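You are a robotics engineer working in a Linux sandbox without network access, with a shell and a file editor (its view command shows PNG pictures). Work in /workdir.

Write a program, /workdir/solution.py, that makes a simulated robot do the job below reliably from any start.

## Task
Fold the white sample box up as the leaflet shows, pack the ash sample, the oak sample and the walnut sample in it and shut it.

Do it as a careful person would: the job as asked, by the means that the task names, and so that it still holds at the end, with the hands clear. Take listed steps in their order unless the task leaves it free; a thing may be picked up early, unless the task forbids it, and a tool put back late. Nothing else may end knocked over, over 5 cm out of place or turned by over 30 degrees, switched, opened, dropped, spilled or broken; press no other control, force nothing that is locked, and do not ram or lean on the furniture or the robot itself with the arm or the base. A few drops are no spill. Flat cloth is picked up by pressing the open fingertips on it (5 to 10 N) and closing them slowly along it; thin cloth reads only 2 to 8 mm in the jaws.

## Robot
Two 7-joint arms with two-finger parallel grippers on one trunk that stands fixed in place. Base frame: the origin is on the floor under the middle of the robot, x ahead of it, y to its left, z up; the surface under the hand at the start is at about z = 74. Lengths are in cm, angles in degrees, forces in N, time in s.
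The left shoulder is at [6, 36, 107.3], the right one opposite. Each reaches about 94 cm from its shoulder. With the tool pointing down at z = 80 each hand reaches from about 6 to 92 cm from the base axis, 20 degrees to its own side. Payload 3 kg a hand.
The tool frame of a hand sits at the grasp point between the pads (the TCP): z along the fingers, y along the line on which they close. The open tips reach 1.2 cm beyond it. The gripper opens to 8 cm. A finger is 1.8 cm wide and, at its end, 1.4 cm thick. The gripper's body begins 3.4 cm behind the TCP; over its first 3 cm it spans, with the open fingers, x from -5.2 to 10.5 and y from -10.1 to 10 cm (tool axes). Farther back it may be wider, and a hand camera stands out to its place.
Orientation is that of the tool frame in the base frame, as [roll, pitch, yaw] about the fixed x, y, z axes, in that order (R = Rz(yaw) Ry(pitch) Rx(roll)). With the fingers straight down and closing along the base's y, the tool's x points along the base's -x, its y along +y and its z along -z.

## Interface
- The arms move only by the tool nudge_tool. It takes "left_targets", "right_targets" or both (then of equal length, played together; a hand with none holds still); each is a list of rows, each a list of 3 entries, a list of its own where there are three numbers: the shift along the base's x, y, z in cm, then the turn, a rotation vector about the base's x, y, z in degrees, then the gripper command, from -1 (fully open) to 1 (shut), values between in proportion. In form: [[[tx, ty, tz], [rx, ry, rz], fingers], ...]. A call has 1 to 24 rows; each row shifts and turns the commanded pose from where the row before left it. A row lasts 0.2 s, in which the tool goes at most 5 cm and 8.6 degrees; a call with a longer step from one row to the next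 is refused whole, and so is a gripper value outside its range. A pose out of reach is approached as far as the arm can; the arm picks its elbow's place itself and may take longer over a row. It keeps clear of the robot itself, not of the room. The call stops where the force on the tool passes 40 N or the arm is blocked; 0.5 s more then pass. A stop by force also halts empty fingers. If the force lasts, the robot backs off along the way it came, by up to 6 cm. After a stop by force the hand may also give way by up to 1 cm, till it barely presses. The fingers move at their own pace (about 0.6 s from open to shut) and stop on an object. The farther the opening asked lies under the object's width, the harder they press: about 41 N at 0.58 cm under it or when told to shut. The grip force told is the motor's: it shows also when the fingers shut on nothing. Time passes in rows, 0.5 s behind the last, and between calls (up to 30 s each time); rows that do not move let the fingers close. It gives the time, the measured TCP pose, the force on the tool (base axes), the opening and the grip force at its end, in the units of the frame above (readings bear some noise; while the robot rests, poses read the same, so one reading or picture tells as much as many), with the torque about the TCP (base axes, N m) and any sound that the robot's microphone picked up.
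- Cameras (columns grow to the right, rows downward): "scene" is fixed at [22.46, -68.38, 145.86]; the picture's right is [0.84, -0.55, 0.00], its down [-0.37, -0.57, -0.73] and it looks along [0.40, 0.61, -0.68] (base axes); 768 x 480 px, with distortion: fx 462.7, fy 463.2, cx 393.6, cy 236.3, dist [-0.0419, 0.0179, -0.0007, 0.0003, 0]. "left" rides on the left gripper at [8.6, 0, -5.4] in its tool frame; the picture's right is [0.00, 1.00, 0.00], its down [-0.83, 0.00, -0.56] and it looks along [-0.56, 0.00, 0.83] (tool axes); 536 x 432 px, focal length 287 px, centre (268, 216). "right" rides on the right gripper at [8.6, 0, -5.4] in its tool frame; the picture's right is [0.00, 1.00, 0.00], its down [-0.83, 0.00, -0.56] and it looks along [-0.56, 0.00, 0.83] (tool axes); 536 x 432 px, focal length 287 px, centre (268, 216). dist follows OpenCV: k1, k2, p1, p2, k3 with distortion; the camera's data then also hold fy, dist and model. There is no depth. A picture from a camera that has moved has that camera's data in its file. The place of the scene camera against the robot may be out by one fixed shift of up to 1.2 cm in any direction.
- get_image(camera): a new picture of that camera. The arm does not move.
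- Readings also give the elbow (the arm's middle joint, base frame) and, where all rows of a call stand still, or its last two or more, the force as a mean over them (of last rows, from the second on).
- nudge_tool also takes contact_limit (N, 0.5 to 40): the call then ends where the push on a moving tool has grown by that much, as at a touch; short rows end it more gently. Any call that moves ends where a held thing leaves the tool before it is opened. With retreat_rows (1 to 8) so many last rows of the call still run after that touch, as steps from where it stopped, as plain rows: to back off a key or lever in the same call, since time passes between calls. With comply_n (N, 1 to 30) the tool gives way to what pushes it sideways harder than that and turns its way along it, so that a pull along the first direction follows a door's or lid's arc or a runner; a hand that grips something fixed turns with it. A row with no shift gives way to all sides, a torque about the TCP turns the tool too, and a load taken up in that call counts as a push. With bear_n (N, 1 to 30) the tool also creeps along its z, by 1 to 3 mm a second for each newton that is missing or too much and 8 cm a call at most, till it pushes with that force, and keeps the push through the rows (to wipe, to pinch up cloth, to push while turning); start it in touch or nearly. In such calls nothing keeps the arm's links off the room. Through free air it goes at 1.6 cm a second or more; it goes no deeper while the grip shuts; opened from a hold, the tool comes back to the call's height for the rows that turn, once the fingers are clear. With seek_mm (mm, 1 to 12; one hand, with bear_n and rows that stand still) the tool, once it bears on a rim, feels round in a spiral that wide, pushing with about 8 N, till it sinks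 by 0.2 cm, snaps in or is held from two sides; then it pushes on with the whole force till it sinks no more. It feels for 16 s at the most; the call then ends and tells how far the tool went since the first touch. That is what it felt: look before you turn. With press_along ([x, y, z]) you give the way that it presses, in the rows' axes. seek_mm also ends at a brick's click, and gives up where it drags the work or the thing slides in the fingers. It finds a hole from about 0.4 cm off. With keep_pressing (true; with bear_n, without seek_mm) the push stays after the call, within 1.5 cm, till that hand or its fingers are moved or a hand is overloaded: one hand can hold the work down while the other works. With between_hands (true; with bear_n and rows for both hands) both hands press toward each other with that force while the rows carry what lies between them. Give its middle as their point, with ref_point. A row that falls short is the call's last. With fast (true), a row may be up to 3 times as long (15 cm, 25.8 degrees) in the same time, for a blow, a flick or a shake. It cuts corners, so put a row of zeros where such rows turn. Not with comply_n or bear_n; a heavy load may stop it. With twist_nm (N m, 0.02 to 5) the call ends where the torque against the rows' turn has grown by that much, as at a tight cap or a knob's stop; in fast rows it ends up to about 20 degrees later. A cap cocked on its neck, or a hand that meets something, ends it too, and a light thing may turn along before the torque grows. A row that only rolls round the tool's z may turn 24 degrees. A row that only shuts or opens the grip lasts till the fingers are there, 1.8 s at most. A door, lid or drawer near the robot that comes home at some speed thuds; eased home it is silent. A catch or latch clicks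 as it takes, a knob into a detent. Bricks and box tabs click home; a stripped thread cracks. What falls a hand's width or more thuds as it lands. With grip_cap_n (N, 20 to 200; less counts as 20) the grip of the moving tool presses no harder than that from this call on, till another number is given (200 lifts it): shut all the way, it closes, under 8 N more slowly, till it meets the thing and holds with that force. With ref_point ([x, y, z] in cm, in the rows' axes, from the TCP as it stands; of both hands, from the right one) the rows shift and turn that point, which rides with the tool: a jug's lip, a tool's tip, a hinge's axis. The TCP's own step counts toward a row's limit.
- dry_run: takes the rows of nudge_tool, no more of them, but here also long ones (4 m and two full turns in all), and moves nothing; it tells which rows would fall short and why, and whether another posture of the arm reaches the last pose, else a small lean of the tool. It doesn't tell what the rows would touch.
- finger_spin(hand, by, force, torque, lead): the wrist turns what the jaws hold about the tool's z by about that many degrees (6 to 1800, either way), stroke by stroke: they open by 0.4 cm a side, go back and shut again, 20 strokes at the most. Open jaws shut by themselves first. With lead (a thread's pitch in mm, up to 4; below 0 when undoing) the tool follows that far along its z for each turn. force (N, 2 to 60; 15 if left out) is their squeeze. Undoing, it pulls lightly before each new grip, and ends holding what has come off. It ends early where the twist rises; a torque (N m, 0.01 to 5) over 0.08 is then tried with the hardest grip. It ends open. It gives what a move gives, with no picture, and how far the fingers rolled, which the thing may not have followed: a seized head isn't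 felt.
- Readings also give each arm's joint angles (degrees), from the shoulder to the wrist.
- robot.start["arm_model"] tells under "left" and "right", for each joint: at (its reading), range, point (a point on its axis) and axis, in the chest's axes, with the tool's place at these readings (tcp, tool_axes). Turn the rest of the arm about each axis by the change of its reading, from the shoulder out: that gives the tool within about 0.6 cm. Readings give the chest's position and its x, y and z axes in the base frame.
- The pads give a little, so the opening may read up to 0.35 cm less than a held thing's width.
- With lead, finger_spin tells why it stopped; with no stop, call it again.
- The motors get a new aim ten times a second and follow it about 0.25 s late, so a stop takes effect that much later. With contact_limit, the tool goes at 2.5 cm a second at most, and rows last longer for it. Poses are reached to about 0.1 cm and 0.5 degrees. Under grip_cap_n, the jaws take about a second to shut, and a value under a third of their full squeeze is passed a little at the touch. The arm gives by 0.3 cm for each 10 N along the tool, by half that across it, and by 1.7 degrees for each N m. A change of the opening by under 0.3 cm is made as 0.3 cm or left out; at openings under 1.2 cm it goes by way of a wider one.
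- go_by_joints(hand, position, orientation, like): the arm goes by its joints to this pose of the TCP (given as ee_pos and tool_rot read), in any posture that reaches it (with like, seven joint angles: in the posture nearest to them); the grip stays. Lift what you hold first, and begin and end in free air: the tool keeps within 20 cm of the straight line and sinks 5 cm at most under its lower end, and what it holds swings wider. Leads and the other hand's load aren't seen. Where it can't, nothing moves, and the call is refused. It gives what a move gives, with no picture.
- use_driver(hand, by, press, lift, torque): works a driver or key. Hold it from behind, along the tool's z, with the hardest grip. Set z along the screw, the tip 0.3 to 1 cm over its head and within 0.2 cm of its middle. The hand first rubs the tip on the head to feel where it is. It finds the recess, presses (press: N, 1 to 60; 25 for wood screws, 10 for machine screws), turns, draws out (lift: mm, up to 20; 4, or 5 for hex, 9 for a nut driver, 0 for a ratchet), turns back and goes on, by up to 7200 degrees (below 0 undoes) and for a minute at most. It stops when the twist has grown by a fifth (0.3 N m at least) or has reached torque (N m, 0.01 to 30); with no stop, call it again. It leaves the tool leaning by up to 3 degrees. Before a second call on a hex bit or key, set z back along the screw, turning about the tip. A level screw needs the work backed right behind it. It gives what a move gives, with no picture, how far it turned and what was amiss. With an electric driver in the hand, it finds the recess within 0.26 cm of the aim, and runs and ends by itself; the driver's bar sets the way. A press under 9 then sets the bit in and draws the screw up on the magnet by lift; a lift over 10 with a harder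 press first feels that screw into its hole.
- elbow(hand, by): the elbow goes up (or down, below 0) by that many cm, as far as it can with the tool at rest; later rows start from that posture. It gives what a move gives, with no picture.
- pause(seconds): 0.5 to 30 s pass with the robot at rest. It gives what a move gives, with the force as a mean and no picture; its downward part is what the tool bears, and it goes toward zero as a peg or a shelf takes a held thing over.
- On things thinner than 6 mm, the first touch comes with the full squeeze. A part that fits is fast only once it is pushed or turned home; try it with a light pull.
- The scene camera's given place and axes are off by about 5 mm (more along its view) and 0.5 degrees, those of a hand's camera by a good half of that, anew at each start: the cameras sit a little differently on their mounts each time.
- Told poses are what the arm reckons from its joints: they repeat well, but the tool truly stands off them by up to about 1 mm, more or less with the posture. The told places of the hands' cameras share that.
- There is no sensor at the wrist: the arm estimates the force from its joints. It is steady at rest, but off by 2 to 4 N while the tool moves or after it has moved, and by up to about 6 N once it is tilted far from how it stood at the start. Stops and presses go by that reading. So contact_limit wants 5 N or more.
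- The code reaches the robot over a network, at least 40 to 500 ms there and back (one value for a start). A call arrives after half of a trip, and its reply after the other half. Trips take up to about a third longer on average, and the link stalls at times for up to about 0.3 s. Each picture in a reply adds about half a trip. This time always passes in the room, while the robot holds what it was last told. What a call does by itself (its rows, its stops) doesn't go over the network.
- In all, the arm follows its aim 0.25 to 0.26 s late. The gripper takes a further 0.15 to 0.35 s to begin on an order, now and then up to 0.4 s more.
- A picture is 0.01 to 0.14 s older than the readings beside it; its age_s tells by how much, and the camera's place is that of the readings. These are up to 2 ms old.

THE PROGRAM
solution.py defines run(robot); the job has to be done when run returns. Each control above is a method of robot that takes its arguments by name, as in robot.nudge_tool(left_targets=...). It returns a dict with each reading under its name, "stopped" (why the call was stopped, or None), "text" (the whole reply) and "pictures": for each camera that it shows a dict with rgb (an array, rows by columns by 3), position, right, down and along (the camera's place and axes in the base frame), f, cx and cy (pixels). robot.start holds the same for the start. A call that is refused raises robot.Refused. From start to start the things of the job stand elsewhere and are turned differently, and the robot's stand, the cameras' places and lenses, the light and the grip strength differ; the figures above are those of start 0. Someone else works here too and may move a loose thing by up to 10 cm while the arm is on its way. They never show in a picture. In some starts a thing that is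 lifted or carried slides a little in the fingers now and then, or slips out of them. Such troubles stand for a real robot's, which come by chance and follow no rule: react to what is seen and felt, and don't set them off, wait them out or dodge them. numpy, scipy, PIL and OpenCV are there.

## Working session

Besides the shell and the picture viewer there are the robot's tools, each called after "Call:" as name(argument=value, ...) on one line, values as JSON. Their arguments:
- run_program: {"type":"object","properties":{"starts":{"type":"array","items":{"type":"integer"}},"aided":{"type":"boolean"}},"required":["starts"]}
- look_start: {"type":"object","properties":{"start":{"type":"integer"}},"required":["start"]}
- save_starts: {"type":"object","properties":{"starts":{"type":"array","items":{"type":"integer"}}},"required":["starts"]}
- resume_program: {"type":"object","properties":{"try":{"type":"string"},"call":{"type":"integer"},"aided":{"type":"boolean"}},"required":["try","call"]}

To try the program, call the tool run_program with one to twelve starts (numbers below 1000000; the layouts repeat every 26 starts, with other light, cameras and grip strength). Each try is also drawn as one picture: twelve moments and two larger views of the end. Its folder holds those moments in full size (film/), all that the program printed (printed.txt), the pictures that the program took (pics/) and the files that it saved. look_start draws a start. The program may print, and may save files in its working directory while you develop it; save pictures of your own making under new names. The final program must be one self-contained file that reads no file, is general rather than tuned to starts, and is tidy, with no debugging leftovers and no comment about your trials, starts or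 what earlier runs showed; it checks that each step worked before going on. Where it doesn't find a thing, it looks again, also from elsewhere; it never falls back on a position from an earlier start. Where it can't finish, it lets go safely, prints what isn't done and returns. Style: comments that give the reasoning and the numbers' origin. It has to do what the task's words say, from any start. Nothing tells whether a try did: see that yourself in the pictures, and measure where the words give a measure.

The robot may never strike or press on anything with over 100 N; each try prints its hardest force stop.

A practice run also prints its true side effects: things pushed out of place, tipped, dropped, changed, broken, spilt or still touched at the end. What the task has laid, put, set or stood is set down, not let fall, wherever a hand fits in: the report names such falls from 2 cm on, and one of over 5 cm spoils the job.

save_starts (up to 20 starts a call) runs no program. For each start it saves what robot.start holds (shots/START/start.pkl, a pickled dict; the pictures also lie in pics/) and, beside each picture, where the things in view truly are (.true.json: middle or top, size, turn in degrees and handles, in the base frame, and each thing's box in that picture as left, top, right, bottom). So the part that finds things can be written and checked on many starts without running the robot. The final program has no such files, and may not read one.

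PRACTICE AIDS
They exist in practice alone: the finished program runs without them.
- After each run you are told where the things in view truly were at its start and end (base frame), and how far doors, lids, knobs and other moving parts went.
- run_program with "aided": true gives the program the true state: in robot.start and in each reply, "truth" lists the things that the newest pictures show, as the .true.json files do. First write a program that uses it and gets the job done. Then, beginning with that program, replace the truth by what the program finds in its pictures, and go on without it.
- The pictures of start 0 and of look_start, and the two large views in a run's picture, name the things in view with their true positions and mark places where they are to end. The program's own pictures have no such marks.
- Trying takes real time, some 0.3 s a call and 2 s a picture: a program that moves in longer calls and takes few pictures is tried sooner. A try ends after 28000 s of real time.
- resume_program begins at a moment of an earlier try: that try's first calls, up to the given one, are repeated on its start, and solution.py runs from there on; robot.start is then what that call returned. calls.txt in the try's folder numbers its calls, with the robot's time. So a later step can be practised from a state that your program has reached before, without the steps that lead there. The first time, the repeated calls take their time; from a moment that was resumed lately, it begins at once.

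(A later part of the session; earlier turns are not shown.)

```bash
cd /workdir && sed -n 381,760p src/e_job.py
```

```text
    def push_blank(self, barred):
        """Makes the push that brings the blank nearest to its working place. A spot that fails is barred."""
        choice = min(self.pushes(barred), key=lambda push: norm(self.misplacement(push[3])), default=None)
        if choice is None:
            raise Stuck('getting at the blank')
        spot, hand, way, box = choice
        barred.append(spot)
        if hand is self.left:
            self.right.withdraw()
        if hand.go(way[0] + 1.0 * Z, NARROW):
            hand.feel_down(way[0], 0.4)
            z = max(hand.read('ee_pos')[2], way[0].p[2]) + 0.07  # just clear of the table, also if it began beside it
            hand.move(hand.pose.at_height(z))
            if hand.move(*[pose.at_height(z) for pose in way[1:]], step=0.6, contact_limit=12):
                self.box = box
                barred.clear()
            hand.move(hand.pose + (way[0].p - way[1].p) / 2 + 0.3 * Z)
        if hand is self.left:
            hand.withdraw()

    def place_blank(self):
        def placed():
            return np.all(np.abs(self.misplacement(self.box)) < (0.9, 0.9, 1.5))

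        barred = []
        self.overlook()
        self.achieve('moving the blank within reach', placed, lambda: self.push_blank(barred), self.overlook, tries=16)

    # ----- Folding ---------------------------------------------------------------------------------------

    def hold(self, hand, x, y, lean, newtons):
        """Presses the card onto the table with open fingers, whose two tips keep it from turning.

        Tells whether the hand was doing so already, so that the box is sure to be where it was last seen.
        """
        pose = self.at((x, y, CARD), hand.outward, (0, lean * hand.side))
        hand.wait(0.5)
        if f'{hand.name}_still pressing with' in hand.reply and norm(hand.pose.p - pose.p) < 1.2:
            return True
        if hand.go(pose + 1.3 * Z, OPEN):
            hand.feel_down(pose, 1.0)
            hand.press(newtons, -Z, settle=8, keep_pressing=True)
        return False

    def hold_side(self, hand, sign, y, z, lean):
        """Grips the far or the near side, which that sets upright. Like `hold`, tells whether it was doing so already."""
        pose = self.at((9.15 * sign, y, z), hand.outward, (0, lean * hand.side))
        if hand.pinches and norm(hand.pose.p - pose.p) < 1.2:
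            return True
        if hand.go(pose, 4):
            hand.move(opening=0, grip_cap_n=200)
            self.box['far side' if sign > 0 else 'near side'] = 90
        return False

    def fold(self, name, enough, hold, act, look):
        """Has one hand hold the box and the other work on a panel, till that is seen to stand up enough."""
        self.achieve(f'folding the {name}', lambda: self.box[name] > enough, lambda: hold() and act(), look, tries=7)

    def fold_sides(self):
        """Leaflet step 2. The floor is held close by while the sides are lifted. That leaves no room to fold them
        right over; for that the inner wall is held instead."""
        def lift():
            rim = Rim(self, self.right, (9.15 * sign, -4.5), sign * X, 4.95, 90, (0, -20 if sign > 0 else -15))
            rim.lift()
            rim.fold(55, 70, 0, rim.tilt)

        def fold_over():
            rim = Rim(self, self.right, (9.15 * sign, 3), sign * X, 4.95, 90, (0, -15))
            rim.meet(self.box[name])
            rim.fold(self.box[name], 143, 12)

        for act, enough, held in ((lift, 22, (0, 4.5, 18, 30)), (fold_over, 76, (0, 16.6, 10, 20))):
            for name, sign in (('far side', 1), ('near side', -1)):
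                self.fold(name, enough, lambda: self.hold(self.left, *held), act, lambda: self.look(self.right, -12, name))

    def push_ear(self, hand, sign):
        """Sweeps an ear round to 150 degrees with the shut fingers.

        They push low down and lean away from it at first: a push on its top would tip the side over instead.
        """
        end = hand.side

        def pose(angle, off=0.0):
            along, behind = vec(-sign * sind(angle), end * cosd(angle), 0), vec(sign * cosd(angle), end * sind(angle), 0)
            early = np.clip((105 - angle) / 30, 0, 1)
            half = FINGER_HALF_WIDTH * abs(cosd(angle)) + FINGER_THICKNESS * abs(sind(angle))
            tip = vec(9.25 * sign, 8.32 * end, 1.6 - 0.6 * early) + 4.2 * along + behind * (CARD / 2 + half + off)
            return self.at(tip, 0, behind[:2] * early * (8 + 9 * abs(sind(angle))))

        if not hand.go(pose(0, 2.8), 0):
            raise Blocked
        if hand.move(*map(pose, np.linspace(0, 150, 11)), step=1.3, contact_limit=15):
            hand.wait(4)
            hand.move(*[pose(angle, 0.5) for angle in np.linspace(150, 105, 4)], step=1.5)

    def fold_ears(self):
        """Leaflet step 3. Each hand folds the ears at its own end while the other holds the far end down."""
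        for end, hand, holder, y in (('back', self.right, self.left, 16.6), ('front', self.left, self.right, -19)):
            for side, sign in (('far', 1), ('near', -1)):
                name = f'{side} {end} ear'
                self.fold(name, 72, lambda: self.hold(holder, 0, y, 10, 20), lambda: self.push_ear(hand, sign),
                          lambda: self.look(hand, 12 * hand.side, f'{side} side', name))

    def raise_front(self):
        """Leaflet step 4. Front wall, wall top and inner wall are raised as one strip.

        A push of over 8 N on its edge would buckle the strip, and less doesn't take it along by friction. So the
        right hand tips the box up by its side, and the left one sets a sloping finger under the edge. That rises
        a little faster than the edge, which slides down on it and so is lifted rather than pushed.
        """
        hand, level, (length, angle) = self.left, self.right.pose, self.box.front_strip()
        rim, start = Rim(self, hand, (-6.5, 8.66), Y, length, 0), max(angle, 13)
        rim.tilt = 20
        way = [rim.meeting(start + 20 * share, 0, rim.tilt, 1.6 - 0.7 * share) for share in np.linspace(0, 1, 6)]
        self.right.move(level + length * (sind(start) - sind(angle)) / 0.855 * Z, step=0.7)  # the far side stays down
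        ready = hand.go(way[0] + 1.2 * Y, OPEN) and hand.move(way[0], step=0.4, contact_limit=12)
        self.right.move(level + -0.2 * Z, step=0.7)
        if not ready:
            raise Blocked
        hand.move(*way, step=0.5, contact_limit=15)
        rim.fold(start + 20, 84, 6, rim.tilt)

    def roll_over(self):
        """Leaflet step 5. One finger's back pushes the strip upright and bends it over the ears. That brings the
        other finger down outside the front wall, so that closing them presses the two walls together."""
        hand, opening = self.left, 6.1

        def pose(y, z):
            return self.at((0, y, z), 0, part=(0, -opening / 2 - FINGER_THICKNESS, TIP))

        def behind(angle, off=0.0):
            return pose(8.66 + 10.2 * cosd(angle) + off, 10.2 * sind(angle) - 1.2)

        start = min(self.box['front wall'], 60)
        # The finger slides out toward the strip's end as it goes, and its friction keeps the front wall upright.
        if not (hand.go(behind(start, 2.0), opening, over=13)
                and hand.move(*map(behind, np.linspace(start, 88, 7)), step=1.0, contact_limit=15)
                and hand.move(pose(7.0, 8.4), pose(5.2, 7.0), pose(3.5, 5.4), pose(3.5, 2.3), step=0.7, contact_limit=33)):
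            raise Blocked
        for width in (4.5, 3.3, 2.3):
            hand.move(self.at((0, 8.2, 2.3), 0), opening=width)
        self.right.rise(13)  # the box has to be free to settle between the fingers
        upright = self.at((0, 8.3, 1.4), 0)
        hand.move(upright, step=0.3)
        hand.move(opening=0, grip_cap_n=200)
        for lean in (5, 10):
            if hand.width > 1.1:  # more than the three layers of card: the tabs are caught on the floor
                hand.move(Pose(upright.p, upright.yaw, (0, lean)), upright)
        # Under a push of 30 N a grip of 20 N slides down the front wall and takes the inner wall along, till the
        # palm is on their top. Rocking it helps the two tabs to click into their slots.
        hand.move(grip_cap_n=20)
        for rock in (4, 6, 8):
            for lean in (0, rock, -rock, 0):
                hand.press(30, -Z, Pose(hand.pose.p, upright.yaw, (0, lean)), settle=2 if lean else 8)
            if hand.clicks >= 2:
                break
        hand.move(opening=4)
        self.box.expect({'front wall': 89.5, 'wall top': 85, 'inner wall': 94, 'far side': 89.5, 'near side': 89.5,
                         'far front ear': 90, 'near front ear': 90})

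    def fold_front(self):
        def hold():
            return self.hold_side(self.right, -1, -5, 2.6, 20)

        def look():
            self.look(self.left, 13, 'front wall', 'inner wall', height=18, lean=15)

        self.fold('front wall', 25, hold, self.raise_front, look)
        self.fold('front wall', 85, hold, self.roll_over, look)

    def fold_lid_rims(self):
        """Leaflet step 6. The wings have to stand square to go in past the sides. The flap is left at about 60
        degrees: then it presses on the front wall from inside, which is what keeps the lid shut."""
        def act():
            angle = self.box[name]
            if sign:
                rim = Rim(self, self.right, (8.68 * sign, -25), sign * X, 4.2, 90, (0, -12))
            else:
                rim = Rim(self, self.right, (0, -29.85), -Y, 4.25, 90, opening=NARROW)
            if angle < 22:
                rim.lift()
            else:
                rim.meet(angle)
            more = 2 * (enough + 3 - angle) if angle > enough - 12 else 0  # it has been folded once, not far enough
            rim.fold(55 if angle < 22 else angle, goal + more, 12, 8 if sign else 5)

        self.look(self.right, -27)
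        for name, sign, x, goal, enough in (('far wing', 1, -1.3, 154, 87), ('near wing', -1, 1.3, 154, 87),
                                            ('flap', 0, 1.3, 101, 50)):
            self.fold(name, enough, lambda: self.hold(self.left, x, -16, 10, 30), act,
                      lambda: self.look(self.right, -27, name))

    @staticmethod
    def on_lid(raised, along, off=0.0):
        """A point `along` the lid and `off` its inner side, when back wall and lid are raised by so much in all.

        The back wall goes first, until it meets the ears at 90 degrees.
        """
        return (vec(0, -8.66, CARD / 2) + arc(-Y, 4.89, min(raised, 90)) + arc(-Y, along, raised)
                + arc(-Y, off, raised + 90))

    def raise_back(self):
        """Leaflet step 7. The lid is swung up by one wing while the other hand holds the opposite side.

        Under the lid's weight the back wall sinks to about 30 degrees, which leaves room for a finger under its end.
        """
        sign = 1 if self.box['x'] < 61 else -1  # the far wing leaves more room between the arms, if it's in reach

        def wing(angle):
            """The hand leans over as the lid comes up, to stay clear of the flap."""
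            lean = np.interp(angle, (0, 88), (-5, 42))
            return self.at(self.on_lid(angle, 12.3, 3.0) + 8.55 * sign * X, 90, (0, lean), (0, 0, 0.4))

        def act():
            hand, start = self.right, self.box.lid_slope()
            if not self.hold_side(self.left, -sign, 4.8, 3.3, 33):
                return
            if not hand.go(wing(start), 3.2):
                raise Blocked
            hand.move(opening=0, grip_cap_n=20)
            if hand.pinches:
                hand.move(*map(wing, np.linspace(start, 88, 12)), step=1.0, contact_limit=15)
                hand.wait(12)
                reached = min(range(90), key=lambda angle: norm(wing(angle).p - hand.pose.p))
                hand.move(*map(wing, np.linspace(reached, 0.55 * reached, 5)), step=1.5)
            hand.move(opening=3.2)
            hand.move(hand.pose + -7 * hand.pose.axes[:, 2])

        self.achieve('folding the back wall', lambda: self.box.lid_slope() > 25, act, self.look_at_lid, tries=6)

    def look_at_lid(self):
        self.look(self.right, -17, 'back wall', 'lid', height=31)

    # ----- Packing and shutting --------------------------------------------------------------------------

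    def look_inside(self):
        """The samples that lie on the box's floor."""
        self.look(self.left, 6, height=15)
        states = Sample(*self.box.state[:2], 0, CARD).around(8, 7)
        corners = carried(Thing.frame(states), np.array([[(x, y, 0) for x in (-5, 5) for y in (-1.5, 1.5)]]))
        return samples_in(self.left.view(), states[self.box.encloses(corners[:, 0]).all(1)])

    def pack(self):
        """Lays the samples side by side, from front to back. There is no room for fingers beside the walls, so the
        first two go in near the middle and are then pushed apart."""
        hand = self.left

        def place(x):
            return self.at((x, -0.6, CARD + 0.5), -90)

        def inside():
            return [sample for sample in self.samples if self.box.encloses(sample.centre)]

        def side_of(sample):
            """1 or -1 for a sample that lies straight in one half of the box, otherwise 0."""
            x, y, _ = self.box.local(sample.centre)
            straight = abs(wrap(sample['turn'] - self.box['turn'] - 90, 180)) < 12 and -2.5 < y < 1
            return int(np.sign(x)) if straight and abs(x) > 3 else 0

        def spread():
            if hand.go(place(0), 0, over=9):
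                hand.move(opening=4.8)  # the fingers' backs leave a gap of 8 cm
                hand.move(opening=4)
            hand.rise(9)

        def act():
            free = [side for side in (1, -1) if side not in map(side_of, inside())]
            astray = [sample for sample in inside() if not side_of(sample)]
            goal = place(3.7 * free[0] if free else 0)
            if free and astray:
                return self.bring(astray[0], goal, over=2.5)
            if not free and min(abs(self.box.local(sample.centre)[0]) for sample in inside()) < 5.6:
                return spread()
            outside = [sample for sample in self.samples if sample not in inside()]
            sample = min(outside, key=lambda sample: sample.darkness)  # ash, then oak, then walnut
            if not self.can_grasp(sample, self.others(sample)):
                return self.drag(sample)
            self.bring(sample, goal, over=5.7, via=[goal + self.box.axes @ Y * 17])  # not over the other samples

        self.right.withdraw()
        self.find_samples()
        self.achieve('packing the samples', lambda: len(inside()) == 3, act,
                     lambda: self.find_samples(self.look_inside()), tries=14)

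    def close_lid(self):
        """Leaflet step 8. The right hand swings the lid over, and the left one tucks the flap in."""
        left, right = self.left, self.right

        def closer(gape):
            """The front finger is on the lid; toward the end the rear one comes to lie behind the back wall."""
            tilt = np.interp(gape, (0, 24, 60), (11, 34, 30))
            along = np.interp(gape, (0, 24, 30, 70, 130), (9.1, 9.0, 9.0, 14.0, 15.0))
            return self.at(self.on_lid(180 - gape, along, -CARD / 2), 0, (0, -tilt), (0, OPEN / 2 + FINGER_THICKNESS, TIP))

        def facing(point):
            return self.at(point, -90, (0, 25), (-FINGER_HALF_WIDTH, 0, TIP))

        def tucker(gape, flap, along=3.4, off=0.0):
            """On the flap's outside. The rear finger of the other hand has nudged the box 0.5 cm forward by then."""
            return facing(self.on_lid(180 - gape, 16.3) + 0.5 * Y + arc(-Y, along, 180 - gape + flap)
                          + arc(-Y, CARD / 2 + off, 90 - gape + flap))

        # The finger comes down behind the lid's end and 6 degrees below it. Beyond the upright, the lid turns alone.
        slope, flap = self.box.lid_slope() - 6, self.box['flap']
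        gape = max(180 - slope - 0.3 * max(slope - 90, 0), 52)
        if not left.go(facing((0, 10.5, 4.3)), 6):
            raise Blocked
        left.move(facing((0, 8.9, 4.3)), step=0.3)  # keeps the light box from sliding away while the lid comes over
        if not (right.go(closer(gape) + -4.5 * Y, OPEN, over=26)
                and right.move(*map(closer, np.linspace(gape, 52, 14)), step=1.0, contact_limit=20)):
            raise Blocked
        left.move(facing((0, 14.5, 4.3)))
        right.move(*map(closer, np.linspace(52, 24, 8)), step=0.7, contact_limit=20)
        left.move(tucker(24, flap, off=1.5) + 3 * Y, tucker(24, flap, off=1.0))
        # At 105 degrees the flap's edge passes 0.6 cm inside the wall's top. The finger slides up it as it sinks.
        left.move(*[tucker(24, angle) for angle in np.linspace(flap, 105, 8)], step=0.4, contact_limit=15)
        for gape, along in ((20, 3.4), (17, 3.2), (14, 2.6), (12, 2.1)):
            right.move(closer(gape), step=0.4)
            left.move(tucker(gape, 105, along), step=0.4)
        left.move(left.pose + vec(0, 4, 1), step=1.0)
        if right.move(*map(closer, np.linspace(12, 0, 5)), step=0.3, contact_limit=25):
            right.wait(15)  # the creases of back wall and lid lose some of their spring meanwhile
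        right.move(right.pose + vec(0, -1, 2), step=0.3)

    def shut(self):
        def is_shut():
            return self.box['back wall'] > 84 and self.box['lid'] > 85 and self.box['flap'] > 78

        def act():
            self.raise_back()  # only if the lid has sunk too low
            self.close_lid()
            self.right.wait(8)  # a lid that doesn't hold has time to spring back
            self.box.expect({'back wall': 90, 'lid': 91})

        def check():
            self.left.withdraw()
            self.look_at_lid()
            if self.box['back wall'] + self.box['lid'] > 165:
                self.right.withdraw()
                self.box['flap'] = 90
                self.look(self.left, 14, 'lid', 'flap', height=16)  # a flap that is outside shows from the front

        check()
        self.achieve('shutting the lid', is_shut, act, check, tries=4)


def run(robot):
    job = Job(robot)
    steps = [job.survey, job.clear_table, job.place_blank, job.calibrate, job.fold_sides, job.fold_ears, job.fold_front,
             job.fold_lid_rims, job.raise_back, job.pack, job.shut]
    try:
        while steps:
            steps[0]()
            steps.pop(0)
        print('The box is folded, packed and shut.')
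    except (Stuck, robot.Refused) as trouble:
        print(f'Gave up at: {trouble}. Not done:', ', '.join(step.__name__.replace('_', ' ') for step in steps))
    for hand in (job.left, job.right):
        hand.rise(13)
    for hand in (job.left, job.right):
        hand.withdraw()
```

```bash
cd /workdir && cat src/mk.py; cat dev/wrap.py; cat dev/x3.py; cat /tmp/x.py; cat dev/tr.sh; cat dev/ed.py; ls runs | tail -20
```

```text
"""mk.py final | mk.py dev [last=STAGE] [from=RUN:STAGE]"""
import sys, glob, pickle, base64, py_compile
src=''.join(open(f).read() for f in sorted(glob.glob('/workdir/src/[a-e]_*.py')))
if sys.argv[1]=='dev':
    o=dict(a.split('=') for a in sys.argv[2:]); first=state=None; base=0
    if 'from' in o:
        run,first=o['from'].split(':'); d=sorted(glob.glob('/workdir/runs/'+run+'*'))[0]
        st=pickle.load(open(d+'/state.pkl','rb'))['states'][o.get('state',first)]; base=st['call']; state=base64.b64encode(pickle.dumps(st)).decode()
        print('resume',d.split('/')[-1],'call',base)
    src+='\n\n_FIRST,_LAST,_STATE,_BASE,_HALT,_CHEAT=%r,%r,%r,%r,True,%r\n'%(first,o.get('last'),state,base,'cheat' in o)+open('/workdir/dev/wrap.py').read()
    if 'extra' in o: src+=open(o['extra']).read()
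open('/workdir/solution.py','w').write(src); py_compile.compile('/workdir/solution.py',doraise=True)


# ======================= development wrapper (not part of the final program) =======================
import base64, pickle, sys, time, traceback
np.set_printoptions(suppress=True, linewidth=200, precision=1)
_SHORT = {'far side': 'FS', 'near side': 'NS', 'far back ear': 'FBE', 'near back ear': 'NBE', 'far front ear': 'FFE',
          'near front ear': 'NFE', 'front wall': 'FW', 'wall top': 'WT', 'inner wall': 'IW', 'back wall': 'BW',
          'lid': 'LID', 'far wing': 'FWG', 'near wing': 'NWG', 'flap': 'FL'}
_PIV = {'far side': (9.15, 0), 'near side': (-9.15, 0), 'front wall': (0, 8.66), 'back wall': (0, -8.66)}


class _Logged:
    def __init__(s, r):
        s._r = r; s.start = r.start; s.Refused = r.Refused; s.L = []; s.T = {}; s.fresh = {}; s.t = r.start.get('t', 0)
        s.out = open('trace.txt', 'w'); s.base = _BASE; s.fits = []; s.states = {}

    def note(s, *a):
        print('[%d %.0fs]' % (s.base + len(s.L), s.t), *a, file=s.out, flush=True)

    def where(s):
        return '>'.join(f.name + (':%d' % f.lineno if i == 0 else '') for i, f in reversed(list(enumerate(reversed(
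            [f for f in traceback.extract_stack() if f.filename.endswith('solution.py') and not f.name.startswith(('_', '<'))
             and f.name not in ('move', 'run', 'where', 'achieve', 'press')])))))

    def __getattr__(s, n):
        f = getattr(s._r, n)

        def _g(**k):
            try:
                r = f(**k)
            except s.Refused as e:
                s.note('REFUSED', n, s.where(), str(e)[:150]); raise
            s.t = r.get('t', s.t)
            s.L.append(dict(call=n, tag=s.where(), kw=k, r={a: b for a, b in r.items() if a != 'pictures'}))
            if n == 'get_image':
                if s.L[-1]['kw']['camera'] != 'scene' and not (len(s.L) > 2 and s.L[-3]['call'] == 'get_image' and 'look' in s.L[-1]['tag']): s.fresh = {}
                s.fresh |= {t['name'].replace('white sample box', '').strip().replace('left', 'far').replace('right', 'near')
                           .replace('lid wing', 'wing').replace('lid flap', 'flap') or 'box': t for t in r.get('truth') or []}
                s.T.update(s.fresh)
            else:
                ex = ' | '.join(l for l in r['text'].split('\n') if l.strip() and not l.startswith(('t:', 'left_', 'right_', 'chest', 'stops so far'))
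                                and 'joints allow' not in l and 'as was asked' not in l)
                touch = r['stopped'] and k.get('contact_limit', 40) <= 8 and 'push' in str(r['stopped']) + 'push'
                if ex and not touch: s.note('  !', s.where(), ex[:150])
            return r
        return _g

    def true_box(s):
        g = s.fresh
        if 'box' not in g: return None
        c = vec(*g['box']['centre'][:2]); th = wrap(g['box']['yaw'] - 180)
        k = [n for n in _PIV if n in g]
        if len(k) >= 3:
            P = np.array([_PIV[n] for n in k]); Q = np.array([g[n]['pivot'][:2] for n in k])
            H = (P - P.mean(0)).T @ (Q - Q.mean(0)); th = math.degrees(math.atan2(H[0, 1] - H[1, 0], H[0, 0] + H[1, 1]))
        return vec(*c, th)


def _fit(self, views, panels=(), *a, **k):
    r = _R; before = self.box.state.copy(); t0 = time.process_time()
    if _CHEAT: r.get_image(camera='scene')
    ok = _real_fit(self, views, panels, *a, **k); b = self.box; tb = r.true_box()
    r.fits.append(dict(call=r.base + len(r.L), before=before, after=b.state.copy(), mount=views[0].mount.copy(), panels=panels, ok=ok, args=(a, k),
                       truth=dict(r.fresh), true_box=tb, tag=r.where(), pics=[{a: v for a, v in view.picture.items() if a != 'rgb'} for view in views]))
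    r.note('fit', 'ok' if ok else 'FAIL', 'ag %.2f' % agreement(views, b), b.state[:3], *(['err', np.array2string(b.state[:3] - tb, precision=2)] if tb is not None else []),
           *['%s=%.0f%s(%.2f)' % (_SHORT[p], b[p], '/%.0f' % r.fresh[p]['now'] if p in r.fresh else '', agreement(views, b, b.OWNER == p)) for p in panels],
           *['~%s=%.0f/%.0f' % (_SHORT[p], b[p], r.fresh[p]['now']) for p in PANELS if p not in panels and p in r.fresh and abs(b[p] - r.fresh[p]['now']) > 4],
           'TILT %s' % r.fresh['box']['tilt'] if r.fresh.get('box', {}).get('tilt') else '', 'cpu %.1f' % (time.process_time() - t0))
    if _CHEAT:
        if not ok or norm(b.state[:2] - tb[:2]) > 0.6 or abs(b.state[2] - tb[2]) > 1.5: b.state[:3] = tb
        b.expect({p: r.fresh[p]['now'] for p in PANELS if p in r.fresh})
        return True
    return ok


def _samples_in(view, *a, **k):
    t0 = time.process_time(); found = _real_samples_in(view, *a, **k); o = []
    for s in found:
        ts = [t for n, t in _R.fresh.items() if n.endswith(' sample')]
        t = min(ts, key=lambda t: norm(s.state[:2] - t['centre'][:2]), default=None)
        o.append('%s fit %.2f' % (s.state[:3], s.fit) + (' %s err %s' % (t['name'][0], vec(*(s.state[:2] - t['centre'][:2]), wrap(s['turn'] - t['yaw'], 180))) if t else ''))
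    _R.note('samples', '; '.join(o), 'cpu %.1f' % (time.process_time() - t0))
    return found


def _stage(name):
    real = getattr(Job, name)

    def _s(self):
        r = _R
        if _FIRST and not r.states and name != _FIRST: return
        if _FIRST and not r.states:
            st = pickle.loads(base64.b64decode(_STATE))
            self.box = Box(*st['box']); self.edge = st['edge']; self.work_x, self.work_y = st['work']; self.obstacles = spatial.KDTree(st['obstacles'])
            self.samples = [Sample(*x) for x in st['samples']]
            for h in (self.left, self.right):
                h.mount[:], p, h.opening = st[h.name]; h.pose = Pose(*p)
        if r.states.get('stop'): return
        r.states[name] = _snap(self)
        r.note('##', name)
        try:
            real(self)
        finally:
            r.states['end'] = _snap(self)
        if name == 'survey':
            o = self.obstacles.data[:-1]; tb = r.true_box()
            r.note('box', self.box.state[:3], tb, 'edge %.1f' % self.edge, 'obstacles', len(o), *([o.min(0), o.max(0)] if len(o) else []))
        if name == 'calibrate':
            r.note('box', self.box.state[:3], r.true_box(), 'mounts', *[np.array2string(h.mount, precision=2) for h in (self.left, self.right)])
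        if name == _LAST:
            r.states['stop'] = True
            if _HALT: raise _Halt
    _s.__name__ = name
    setattr(Job, name, _s)


class _Halt(Exception):
    pass


def _snap(job):
    if job.box is None: return dict(call=_R.base + len(_R.L))
    return dict(call=_R.base + len(_R.L), box=job.box.state.tolist(), edge=job.edge, work=(job.work_x, job.work_y),
                obstacles=job.obstacles.data[::3].round(1).tolist() if job.obstacles else None, samples=[s.state.tolist() for s in job.samples],
                **{h.name: (h.mount.tolist(), (h.pose.p.tolist(), h.pose.yaw, h.pose.lean.tolist()), h.opening) for h in (job.left, job.right)})


_real_fit, Job.fit = Job.fit, _fit
_real_samples_in, samples_in = samples_in, _samples_in
for _n in ('survey', 'clear_table', 'place_blank', 'calibrate', 'fold_sides', 'fold_ears', 'fold_front', 'fold_lid_rims', 'raise_back', 'pack', 'shut'):
    _stage(_n)
_run = run


def run(robot):
    global _R
    _R = _Logged(robot)
    try:
        _run(_R)
    except _Halt:
        pass
    finally:
        _R.note('## end')
        pickle.dump(_R.L, open('log.pkl', 'wb')); pickle.dump(dict(fits=_R.fits, states=_R.states, base=_R.base), open('state.pkl', 'wb'))

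_rm=Hand.move
def _mv(self,*a,**k):
    ok=_rm(self,*a,**k); w=_R.where()
    if re.search(_WATCH,w) and '>go' not in w and '>rise' not in w:
        r=_R; r.fresh={}; r.get_image(camera='scene'); T=r.fresh
        r.note('   .',w.split('>')[-1],self.name[0],self.read('ee_pos'),self.read('wrist_force').round(0),r.true_box(),' '.join('%s=%.0f'%(_SHORT[p],T[p]['now']) for p in _SHOW if p in T),'tilt',T.get('box',{}).get('tilt'))
    return ok
Hand.move=_mv
import re
_WATCH,_SHOW='close_lid',('back wall','lid','flap','far wing','near wing')

_rm=Hand.move
def _mv(self,*a,**k):
    ok=_rm(self,*a,**k); w=_R.where()
    if re.search(_WATCH,w) and '>go' not in w and '>rise' not in w:
        r=_R; r.fresh={}; r.get_image(camera='scene'); T=r.fresh
        r.note('   .',w.split('>')[-1],self.name[0],self.read('ee_pos'),self.read('wrist_force').round(0),r.true_box(),' '.join('%s=%.0f'%(_SHORT[p],T[p]['now']) for p in _SHOW if p in T),'tilt',T.get('box',{}).get('tilt'))
    return ok
Hand.move=_mv
import re

_cl=Job.close_lid
def _once(self):
    _cl(self); self.right.wait(5); _R.get_image(camera='scene'); raise _Halt
Job.close_lid=_once
# tr.sh RUNPREFIX... : show traces
for r in "$@"; do for d in /workdir/runs/$r $(ls -d /workdir/runs/${r}_* 2>/dev/null); do [ -d $d ] || continue; echo "== $(basename $d)"; cut -c1-${W:-210} $d/trace.txt | grep -E "${G:-.}"; done; done
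import re
def sub(f,a,b,n=1):
    p='/workdir/src/'+f; s=open(p).read(); assert s.count(a)>=1,('missing',a[:60]); assert n==0 or s.count(a)==n,('count',s.count(a),a[:60]); open(p,'w').write(s.replace(a,b))
def fn(f,name,new):
    """replace a def (function or method) by name"""
    p='/workdir/src/'+f; s=open(p).read()
    m=list(re.finditer(r'^( {0,4})(@\w+\n *)?def '+name+r'\(',s,re.M)); assert len(m)==1,(name,len(m)); m=m[0]
    ind=len(m.group(1)); e=re.compile(r'\n\n+(?= {0,%d}\S)'%ind).search(s,m.end())
    end=e.start() if e else len(s.rstrip('\n'))
    if not new.strip(): s=s[:m.start()]+s[e.end():]
    else: s=s[:m.start()]+new.strip('\n')+s[end:]
    open(p,'w').write(s)
038_start10
039_start10
040_start0
040_start1
040_start18
040_start8
041_start0
041_start1
042_start0
043_start1
043_start18
044_start1
044_start18
045_start18
046_start18
047_start18
048_start18
049_start18
050_start18
051_start18
```

```bash
cd /workdir && W=230 sh dev/tr.sh 051; G='close_lid|shut|fit' W=230 sh dev/tr.sh 050 | tail -40
```

```text
== 051_start18
[588 1208s] ## shut
[597 1221s] fit ok ag 0.92 [66.4 -1.  -1.5] err [ 0.05 -0.18 -0.32] BW=38/34(1.00) LID=-6/-0(0.98)  cpu 2.2
[597 1221s] ## raise_back
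[602 1233s]    . close_lid:1449 l [66.7  9.2 79. ] [ 0.  2. -1.] [66.4 -1.  -1.1] BW=34 FL=58 FWG=90 tilt 0
[608 1262s]    . close_lid:1451 r [66.2 -7.7 86.7] [1. 0. 4.] [66.3 -0.9 -1. ] BW=90 LID=38 FL=58 FWG=90 NWG=90 tilt 0
[610 1263s]    . close_lid:1453 l [66.8 14.8 79. ] [ 1. -1.  0.] [66.3 -0.9 -1. ] BW=90 LID=37 FL=58 FWG=90 NWG=90 tilt 0
[612 1267s]    . close_lid:1454 r [66.2 -6.7 80.9] [ 1. -2.  5.] [66.3 -0.5 -1. ] BW=90 LID=65 FL=58 FWG=90 NWG=90 tilt 0
[614 1269s]    . close_lid:1455 l [66.7 10.6 85.5] [ 1.  1. -0.] [66.3 -0.3 -1. ] BW=90 LID=65 FL=58 FWG=90 NWG=90 tilt 0
[616 1272s]    . close_lid:1457 l [66.7  7.8 83. ] [0. 4. 1.] [66.3 -0.4 -1. ] BW=88 LID=69 FL=102 FWG=90 NWG=90 tilt 0
[618 1274s]    . close_lid:1459 r [66.2 -6.5 80.7] [ 1. -3.  4.] [66.3 -0.4 -1. ] BW=87 LID=73 FL=101 FWG=90 NWG=90 tilt 0
[620 1276s]    . close_lid:1460 l [66.7  8.  82. ] [-0.  2.  1.] [66.3 -0.4 -1. ] BW=86 LID=75 FL=101 FWG=90 NWG=90 tilt 0
[622 1277s]    . close_lid:1459 r [66.2 -6.5 80.5] [ 0. -1.  4.] [66.3 -0.4 -1. ] BW=86 LID=77 FL=100 FWG=90 NWG=90 tilt 0
[624 1279s]    . close_lid:1460 l [66.7  8.1 81.3] [0. 3. 0.] [66.3 -0.4 -1. ] BW=86 LID=78 FL=100 FWG=90 NWG=90 tilt 0
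[626 1280s]    . close_lid:1459 r [66.2 -6.3 80.4] [ 1. -2.  3.] [66.3 -0.4 -1. ] BW=86 LID=80 FL=99 FWG=90 NWG=89 tilt 0
[628 1282s]    . close_lid:1460 l [66.7  8.2 81.1] [ 0.  3. -0.] [66.3 -0.5 -1. ] BW=86 LID=81 FL=96 FWG=90 NWG=89 tilt 0
[630 1283s]    . close_lid:1459 r [66.2 -6.3 80.3] [ 1. -1.  4.] [66.3 -0.5 -1. ] BW=86 LID=82 FL=95 FWG=90 NWG=89 tilt 0
[632 1285s]    . close_lid:1460 l [66.7  8.2 81. ] [-0.  2. -1.] [66.3 -0.5 -1. ] BW=86 LID=82 FL=93 FWG=90 NWG=89 tilt 0
[634 1287s]    . close_lid:1461 l [66.6 12.1 82. ] [ 1. -1. -1.] [66.3 -0.4 -1. ] BW=86 LID=82 FL=92 FWG=90 NWG=89 tilt 0
[636 1290s]    . close_lid:1462 r [66.2 -6.1 79.4] [-1.  1.  3.] [66.3 -0.4 -1. ] BW=88 LID=94 FL=86 FWG=90 NWG=89 tilt 0
[639 1308s]    . close_lid:1464 r [66.2 -7.  81.4] [ 0.  1. -0.] [66.3 -0.4 -1. ] BW=88 LID=94 FL=85 FWG=90 NWG=89 tilt 0
[641 1314s] ## end
== 050_start18
[452 933s] fit ok ag 0.86 [66.4 -1.2 -1.5] err [ 0.1  -0.37 -0.18] BW=4/-0(1.00) LID=-5(1.00)  cpu 2.1
[467 984s] fit ok ag 0.73 [66.4 -1.1 -1.4] err [-0.02 -0.3  -0.12] BW=36/34(1.00) LID=-2(0.37)  cpu 10.3
[474 1008s] samples [59.7 29.3 90.1] fit 1.00 a err [-0.2 -0.   0.1]; [67.8 29.2 90.5] fit 0.97 o err [-0.2 -0.   0.5] cpu 1.2
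[477 1012s] samples [67.8 29.2 90.3] fit 1.00 o err [-0.2 -0.   0.3]; [91.9 29.3 60.4] fit 1.00 w err [-0.2 -0.1 -0.6] cpu 1.3
[480 1018s] samples [59.8 29.1 90.1] fit 1.00 a err [-0.1 -0.2  0.1] cpu 0.1
[496 1046s] fit ok ag 0.98 [66.3 -1.  -1.2] err [-0.13 -0.2   0.09]  cpu 0.7
[497 1046s] samples [70.  -1.7 88.4] fit 1.00 a err [-0.1 -0.2  0.4] cpu 0.5
[501 1054s] samples [70.1 -1.8 88.5] fit 1.00 a err [ 0.  -0.3  0.5]; [67.8 29.2 90.5] fit 0.83 o err [-0.2  0.   0.5] cpu 1.2
[504 1060s] samples [67.8 29.2 90.3] fit 1.00 o err [-0.2 -0.   0.3]; [91.9 29.4 60.5] fit 1.00 w err [-0.2 -0.  -0.5]; [70.  -1.7 88.5] fit 1.00 a err [-0.1 -0.2  0.5] cpu 1.2
[507 1067s] samples [67.9 29.  90.2] fit 1.00 o err [-0.1 -0.2  0.2] cpu 0.2
[523 1094s] fit ok ag 0.98 [66.3 -1.  -1.2] err [-0.09 -0.2   0.07]  cpu 0.6
[524 1094s] samples [62.4 -1.7 88.8] fit 1.00 o err [-0.1 -0.3 -0.2]; [70.1 -0.6 88. ] fit 0.85 a err [-0.   0.9  0. ] cpu 0.5
[528 1102s] samples [62.4 -1.7 89. ] fit 1.00 o err [-0.1 -0.3 -0. ]; [70.1 -1.8 88.5] fit 1.00 a err [ 0.  -0.3  0.5] cpu 1.2
[531 1106s] samples [70.  -1.7 88.6] fit 1.00 a err [-0.1 -0.2  0.6]; [91.9 29.4 60.1] fit 1.00 w err [-0.2 -0.  -0.9]; [62.3 -1.6 88.7] fit 0.97 o err [-0.2 -0.2 -0.3] cpu 1.2
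[543 1127s] fit ok ag 0.98 [66.3 -1.  -1.1] err [-0.11 -0.21  0.14]  cpu 0.6
[544 1127s] samples [60.4 -1.6 88.6] fit 1.00 o err [-0.  -0.2 -0.4]; [72.3 -1.7 89.1] fit 1.00 a err [-0.1 -0.2  0.1] cpu 0.5
[548 1135s] samples [72.4 -1.9 89. ] fit 1.00 a err [ 0.  -0.4 -0. ]; [60.4 -0.8 88.5] fit 0.93 o err [-0.   0.6 -0.5] cpu 1.2
[551 1139s] samples [72.4 -1.7 89.4] fit 1.00 a err [-0.  -0.2  0.4]; [92.  29.4 60.6] fit 1.00 w err [-0.1 -0.  -0.4] cpu 1.2
[563 1165s] fit ok ag 0.99 [66.3 -1.  -1.2] err [-0.14 -0.2   0.11]  cpu 0.6
[564 1165s] samples [60.3 -1.6 88.7] fit 1.00 o err [-0.1 -0.2 -0.3]; [72.3 -1.7 89. ] fit 1.00 a err [-0.1 -0.2 -0. ] cpu 0.5
[568 1173s] samples [72.4 -1.8 89.2] fit 1.00 a err [ 0.  -0.3  0.2]; [80.1 29.4 60.6] fit 1.00 w err [-0.2  0.  -0.4]; [60.3 -0.8 88.7] fit 0.93 o err [-0.1  0.6 -0.3] cpu 1.2
[571 1181s] samples [ 80.1  29.2 241.3] fit 1.00 w err [-0.2 -0.2  0.3] cpu 0.2
[587 1207s] fit ok ag 0.97 [66.2 -1.  -1.2] err [-0.15 -0.21  0.08]  cpu 0.5
[588 1207s] samples [60.3 -1.6 88.5] fit 1.00 o err [-0.1 -0.2 -0.5]; [66.2 -1.5 88.1] fit 1.00 w err [-0.1 -0.2  0.1]; [72.3 -1.8 89. ] fit 1.00 a err [-0.1 -0.3  0. ] cpu 0.5
[588 1207s] ## shut
[597 1222s] fit ok ag 0.78 [66.4 -0.9 -1.5] err [ 0.02 -0.13 -0.28] BW=34/34(1.00) LID=1/-0(0.95)  cpu 8.6
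[632 1335s] fit ok ag 0.86 [66.2 -1.2 -0.2] err [-0.38 -0.5   0.73] BW=55/52(1.00) LID=50/54(0.78) ~FWG=83/90 ~FL=58/14  cpu 4.5
[649 1379s] fit ok ag 0.85 [66.4 -1.6 -0.1] err [-0.18 -0.64  0.09] BW=57/52(1.00) LID=51/55(0.76) ~FWG=83/89 ~FL=58/14  cpu 2.2
[666 1421s] fit ok ag 0.84 [66.4 -2.3  0.4] err [-0.2  -0.88  0.2 ] BW=59/52(0.70) LID=49/55(0.78) ~FWG=83/89 ~FL=58/14  cpu 2.1
[683 1464s] fit ok ag 0.85 [66.4 -2.9  0.9] err [-0.2  -0.91  0.36] BW=60/52(0.70) LID=48/55(0.79) ~FWG=83/89 ~FL=58/14  cpu 2.0
```

```bash
cd /workdir && cat dev/mock2.py | head -120; ls dev; ls runs/051_start18 runs/051_start18/film
```

```text
"""kinematic stand-in with faked vision: mock2.py LAYOUTS [first stage] [last stage]"""
import sys,pickle,traceback,glob,json,os; sys.path.insert(0,'/workdir/dev')
import kin, selfc, numpy as np
from scipy.spatial.transform import Rotation as Rot
np.set_printoptions(suppress=True,linewidth=200,precision=1)
G={}; src=''.join(open(f).read() for f in sorted(glob.glob('/workdir/src/[a-e]_*.py'))); open('/tmp/solution.py','w').write(src)
exec(compile(src,'/tmp/solution.py','exec'),G); globals().update({k:v for k,v in G.items() if not k.startswith('__')})
class Refused(Exception): pass
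def world(s):
    f=f'/workdir/shots/{s}/world.pkl'
    if os.path.exists(f): return pickle.load(open(f,'rb'))
    st=pickle.load(open(f'/workdir/shots/{s}/start.pkl','rb')); T={}
    for g in glob.glob(f'/workdir/shots/{s}/pics/*.true.json'):
        for t in json.load(open(g))['things']: T[t['name']]=t
    v=[View(st['pictures'][c],np.zeros(6)) for c in ('left','right')]; b=T['white sample box']; box=(*b['centre'][:2],wrap(b['yaw']-180))
    e=None
    for w in (v,[v[0],v[0]],[v[1],v[1]]):
        e=find_table_edge(w,Box(*box))
        if e and abs(wrap(e-38.5,5))<1.2 and 37<e<55: break
    else: e=None
    W=dict(box=box,edge=e,obst=find_obstacles(v,Box(*box),e or 43.5),samples=[(*t['centre'][:2],t['yaw']) for k,t in sorted(T.items()) if k.endswith(' sample')])
    pickle.dump(W,open(f,'wb')); return W
class Mock:
    Refused=Refused
    def __init__(s,start):
        s.M=kin.model(start); d=pickle.load(open(f'/workdir/shots/{start}/start.pkl','rb')); s.W=W=world(start)
        s.q={h:np.radians(d[h+'_joint angles']) for h in s.M}; s.w={h:8.0 for h in s.M}; s.keep={h:False for h in s.M}
        s.p={h:np.array(d[h+'_ee_pos']) for h in s.M}; s.R={h:Rot.from_euler('xyz',d[h+'_tool_rot'],degrees=True).as_matrix() for h in s.M}
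        s.F={h:[0,0,0] for h in s.M}; s.t=0; s.n=0; s.start=s.reply(); s.samples=[Sample(*x) for x in W['samples']]; s.held=None; s.said=set(); s.acts=[]
    def say(s,*a):
        w=s.where()
        if (w,a[0][:4]) not in s.said: s.said.add((w,a[0][:4])); print('   ',s.n,w,*a)
    def reply(s,stopped=None):
        r=dict(stopped=stopped,text='click',t=s.t)
        for h in s.M:
            r.update({h+'_ee_pos':list(s.p[h]),h+'_tool_rot':list(Rot.from_matrix(s.R[h]).as_euler('xyz',degrees=True)),h+'_wrist_force':s.F[h],h+'_gripper_width':s.w[h],h+'_joint angles':list(np.degrees(s.q[h]))})
            if s.keep[h]: r[h+'_still pressing with']=1
        return r
    def get_image(s,camera):
        s.n+=1; R=s.R[camera]; ax=R@np.array([[0,1,0],[-0.83,0,-0.56],[-0.56,0,0.83]]).T
        return dict(pictures={camera:dict(rgb=np.zeros((432,536,3),'u1'),position=s.p[camera]+R@[8.6,0,-5.4],right=ax[:,0],down=ax[:,1],along=ax[:,2],f=287,cx=268,cy=216)},text='')
    def pause(s,seconds): s.n+=1; s.t+=seconds; return s.reply()
    def gaps(s):
        B=[kin.body(s.M[x],s.q[x],s.w[x]) for x in s.M]; d,u,v=kin.gap(*B); worst=(d,kin.NAMES[u],kin.NAMES[v]); o=(99,''); d,u,v=kin.gap(B[0][:21],B[1][:21]); s.link=min(s.link,(d+3,kin.NAMES[u],kin.NAMES[v]))
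        if d<14: D=selfc.D(*[np.degrees(s.q[x]) for x in s.M]); s.link=min(s.link,(min(D[0].min(),D[:,0].min())-9.5,'forearm','+9.5'))
        ob=s.W['obst']
        if len(ob):
            front=ob[ob[:,0]<np.percentile(ob[:,0],40)]
            for b in B:
                h=np.clip(b[:,2]-74,0,27); d=np.hypot(s.tree.query(b[:,:2]-np.outer(0.42*h,[1,0]))[0]*0.92,np.maximum(b[:,2]-74-27,0))-b[:,3]; o=min(o,(d.min(),kin.NAMES[d.argmin()]))
        return worst,o
    def go_by_joints(s,hand,position,orientation,like):
        s.n+=1; h=hand; a=s.M[h]; p=np.array(position); R=Rot.from_euler('xyz',orientation,degrees=True).as_matrix(); qp=np.radians(like); s.keep[h]=False
        q,e=a.ik(p,R,qp,it=120,pull=0.2,qp=qp); s.link=(99,); worst=(99,); ob=(99,); dev=0; low=0; q0=s.q[h]; p0=s.p[h]
        if e>0.3: s.say('refused swing',h,p); raise Refused()
        for k in np.linspace(0,1,9):
            s.q[h]=q0+k*(q-q0); pe=a.fk(s.q[h])[0]; u=(p-p0); t=np.clip((pe-p0)@u/max(u@u,1e-9),0,1); dev=max(dev,np.linalg.norm(pe-p0-t*u)); low=min(low,pe[2]-min(p[2],p0[2]))
            g,o=s.gaps(); worst=min(worst,g); ob=min(ob,o)
        s.p[h]=p; s.R[h]=R; s.t+=2.5
        if worst[0]<2.5 or dev>12 or min(p[2],p0[2])+low<83 or ob[0]<1: s.say('swing',h,'dev %.1f low %.1f'%(dev,low),'gap %.1f %s/%s'%worst,'leaflet %.1f'%ob[0])
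        return s.reply()
    def where(s): return '>'.join(f.name+':%d'%f.lineno for f in traceback.extract_stack() if f.filename.endswith('solution.py') and f.name not in('move','run','press','swing','achieve','<lambda>','fold'))
    def nudge_tool(s,left_targets=None,right_targets=None,**k):
        s.n+=1; h,rows=('left',left_targets) if left_targets else ('right',right_targets); assert 1<=len(rows)<=24
        s.F[h]=list(-k['bear_n']*np.array(k['press_along'])) if 'bear_n' in k else [0,0,0]; s.keep[h]='keep_pressing' in k
        s.link=(99,); worst=(99,); ob=(99,); bad=None; stopped=None; low=99; where=s.where()
        for d,rv,g in rows:
            assert np.linalg.norm(d)<=5.001 and np.linalg.norm(rv)<=8.6 and -1<=g<=1,(d,rv,g)
            s.p[h]=s.p[h]+d; s.R[h]=Rot.from_rotvec(rv,degrees=True).as_matrix()@s.R[h]; s.w[h]=4*(1-g)
            tips=min((s.p[h]+s.R[h]@np.array([x,sg*(s.w[h]/2+1.0),1.2]))[2] for sg in (-1,1) for x in (-.9,.9))
            under=[m for m in s.samples if m.gap(s.p[h]+s.R[h]@[0,0,1.2])<1] if h=='left' else []
            if h=='left':
                if g==1 and 'pick' in where and under: s.held=under[0]
                if s.held and g<1: s.held=None
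                m=s.held or (under[0] if under and 'drag' in where and 'bear_n' in k else None)
                if m: m.state[:2]+=d[:2]; m.state[2]+=rv[2]
                if s.held: s.w[h]=3.9
                if 'spread' in where and s.w[h]>4.7:
                    for m in s.samples:
                        l=s.job.box.local(m.centre)
                        if max(abs(l))<8: m.state[:2]=s.job.box.point((6*np.sign(l[0]),l[1],0))[:2]
            if g==1 and 'grip_cap_n' in k and not s.held: s.pinch=h
            if g<1 and getattr(s,'pinch',0)==h: s.pinch=None
            if g==1 and ('hold_side' in where or 'raise_back' in where) and not s.held: s.w[h]=0.3
            floor=75.7 if 'drag' in where else 74.1
            if k.get('contact_limit',99)<8.5 and d[2]<-0.05 and tips<floor and not ('touch_down' in where and (s.p[h]+s.R[h]@[0,0,1.2])[0]-4<s.W['edge']): s.p[h][2]+=floor-tips; stopped='touch'
            s.q[h],e=s.M[h].ik(s.p[h],s.R[h],s.q[h],it=30); q=np.degrees(s.q[h])
            if e>0.3: bad='unreachable by %.1f q=%s'%(e,q.round())
            elif q[3]<30: bad=bad or 'stretched q4=%.0f'%q[3]
            elif q[3]>166: bad=bad or 'cramped q4=%.0f'%q[3]
            elif q[5]<12: bad=bad or 'wrist singular q6=%.0f'%q[5]
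            hs=kin.hand_spheres(s.p[h],s.R[h],s.w[h])[:18]; low=min(low,(hs[:,2]-hs[:,3]).min()-74)
            g_,o=s.gaps(); worst=min(worst,g_); ob=min(ob,o); s.t+=0.2
            if stopped: break
        s.t+=0.7
        o=[h[0]+' '+bad] if bad else []
        if worst[0]<2.5: o.append('gap %.1f %s/%s'%worst)
        if s.link[0]<float(os.environ.get('LINK',8.5)): o.append('link %.1f %s/%s'%s.link)
        if ob[0]<0.8: o.append('leaflet %.1f %s'%ob)
        if low<0.6: o.append('low %.1f'%low)
        if o: s.say(*o)
        return s.reply(stopped)
NOM={'far side':(33,83),'near side':(33,83),'far back ear':(86,),'near back ear':(86,),'far front ear':(86,),'near front ear':(86,),'front wall':(42,89.5),'far wing':(90,),'near wing':(90,),'flap':(59,),'back wall':(34,),'lid':(92,)}
def go(s,first,last):
    m=Mock(s); W=m.W; W['edge']=38.5+5*round((W['edge']-38.5)/5); m.tree=spatial.KDTree(np.r_[W['obst'],[[200,0]]])
    def samples_in(view,states):
        o=[]
        for i,t in enumerate(m.samples):
            if norm(states[:,:2]-t.state[:2]).min()<1.5 and view.covers(view.project(t.rim)[0]).all(): c=t.copy(); c['ground']=states[0,3]; c.fit=0.9; c.darkness=i; o.append(c)
        return o
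    def fit(self,views,panels=(),*a,**k):
        for p in panels:
            if m.acted and p in NOM and not (p=='lid' and 'back wall' in panels) and not (p in('flap','back wall') and self.box[p]>89) and not('side' in p and len(panels)>1): self.box[p]=next((a for a in NOM[p] if a>self.box[p]+1),NOM[p][-1])
            n=sum((view.in_sight(self.box)[1]&np.isin(Box.OWNER,with_riders([p]))).sum() for view in views)
            if n<8 and p!='wall top': m.say('sees only',n,'of',p)
        m.acted=False
        return True
    G.update(samples_in=samples_in,find_blank=lambda v:Box(*W['box']),find_table_edge=lambda *a:W['edge'],find_obstacles=lambda *a:W['obst'],agreement=lambda *a:1,close_in=lambda *a:0,refine=lambda *a:0)
    class J(Job): pass
    J.fit=fit; m.acted=False
aid.py
base0.py
base1.py
both.py
cal.py
calls.py
dims.py
ed.py
fitik.py
fits.py
geo.py
kin.py
logw.py
mk.sh
mock.py
mock2.py
mont.py
motion.py
rect.py
refit.py
selfc.py
showlog.py
steps.py
sw2.py
swiv.py
t1.py
top.py
top2.py
top3.py
tr.sh
vt.py
wrap.py
x1.py
x2.py
x3.py
runs/051_start18:
calls.txt
film
film.png
log.pkl
pics
printed.txt
solution.py
state.pkl
trace.txt

runs/051_start18/film:
00_915s.png
01_1025s.png
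02_1138s.png
03_1262s.png
04_1268s.png
05_1273s.png
06_1276s.png
07_1279s.png
08_1282s.png
09_1288s.png
10_1309s.png
11_1315s.png
```

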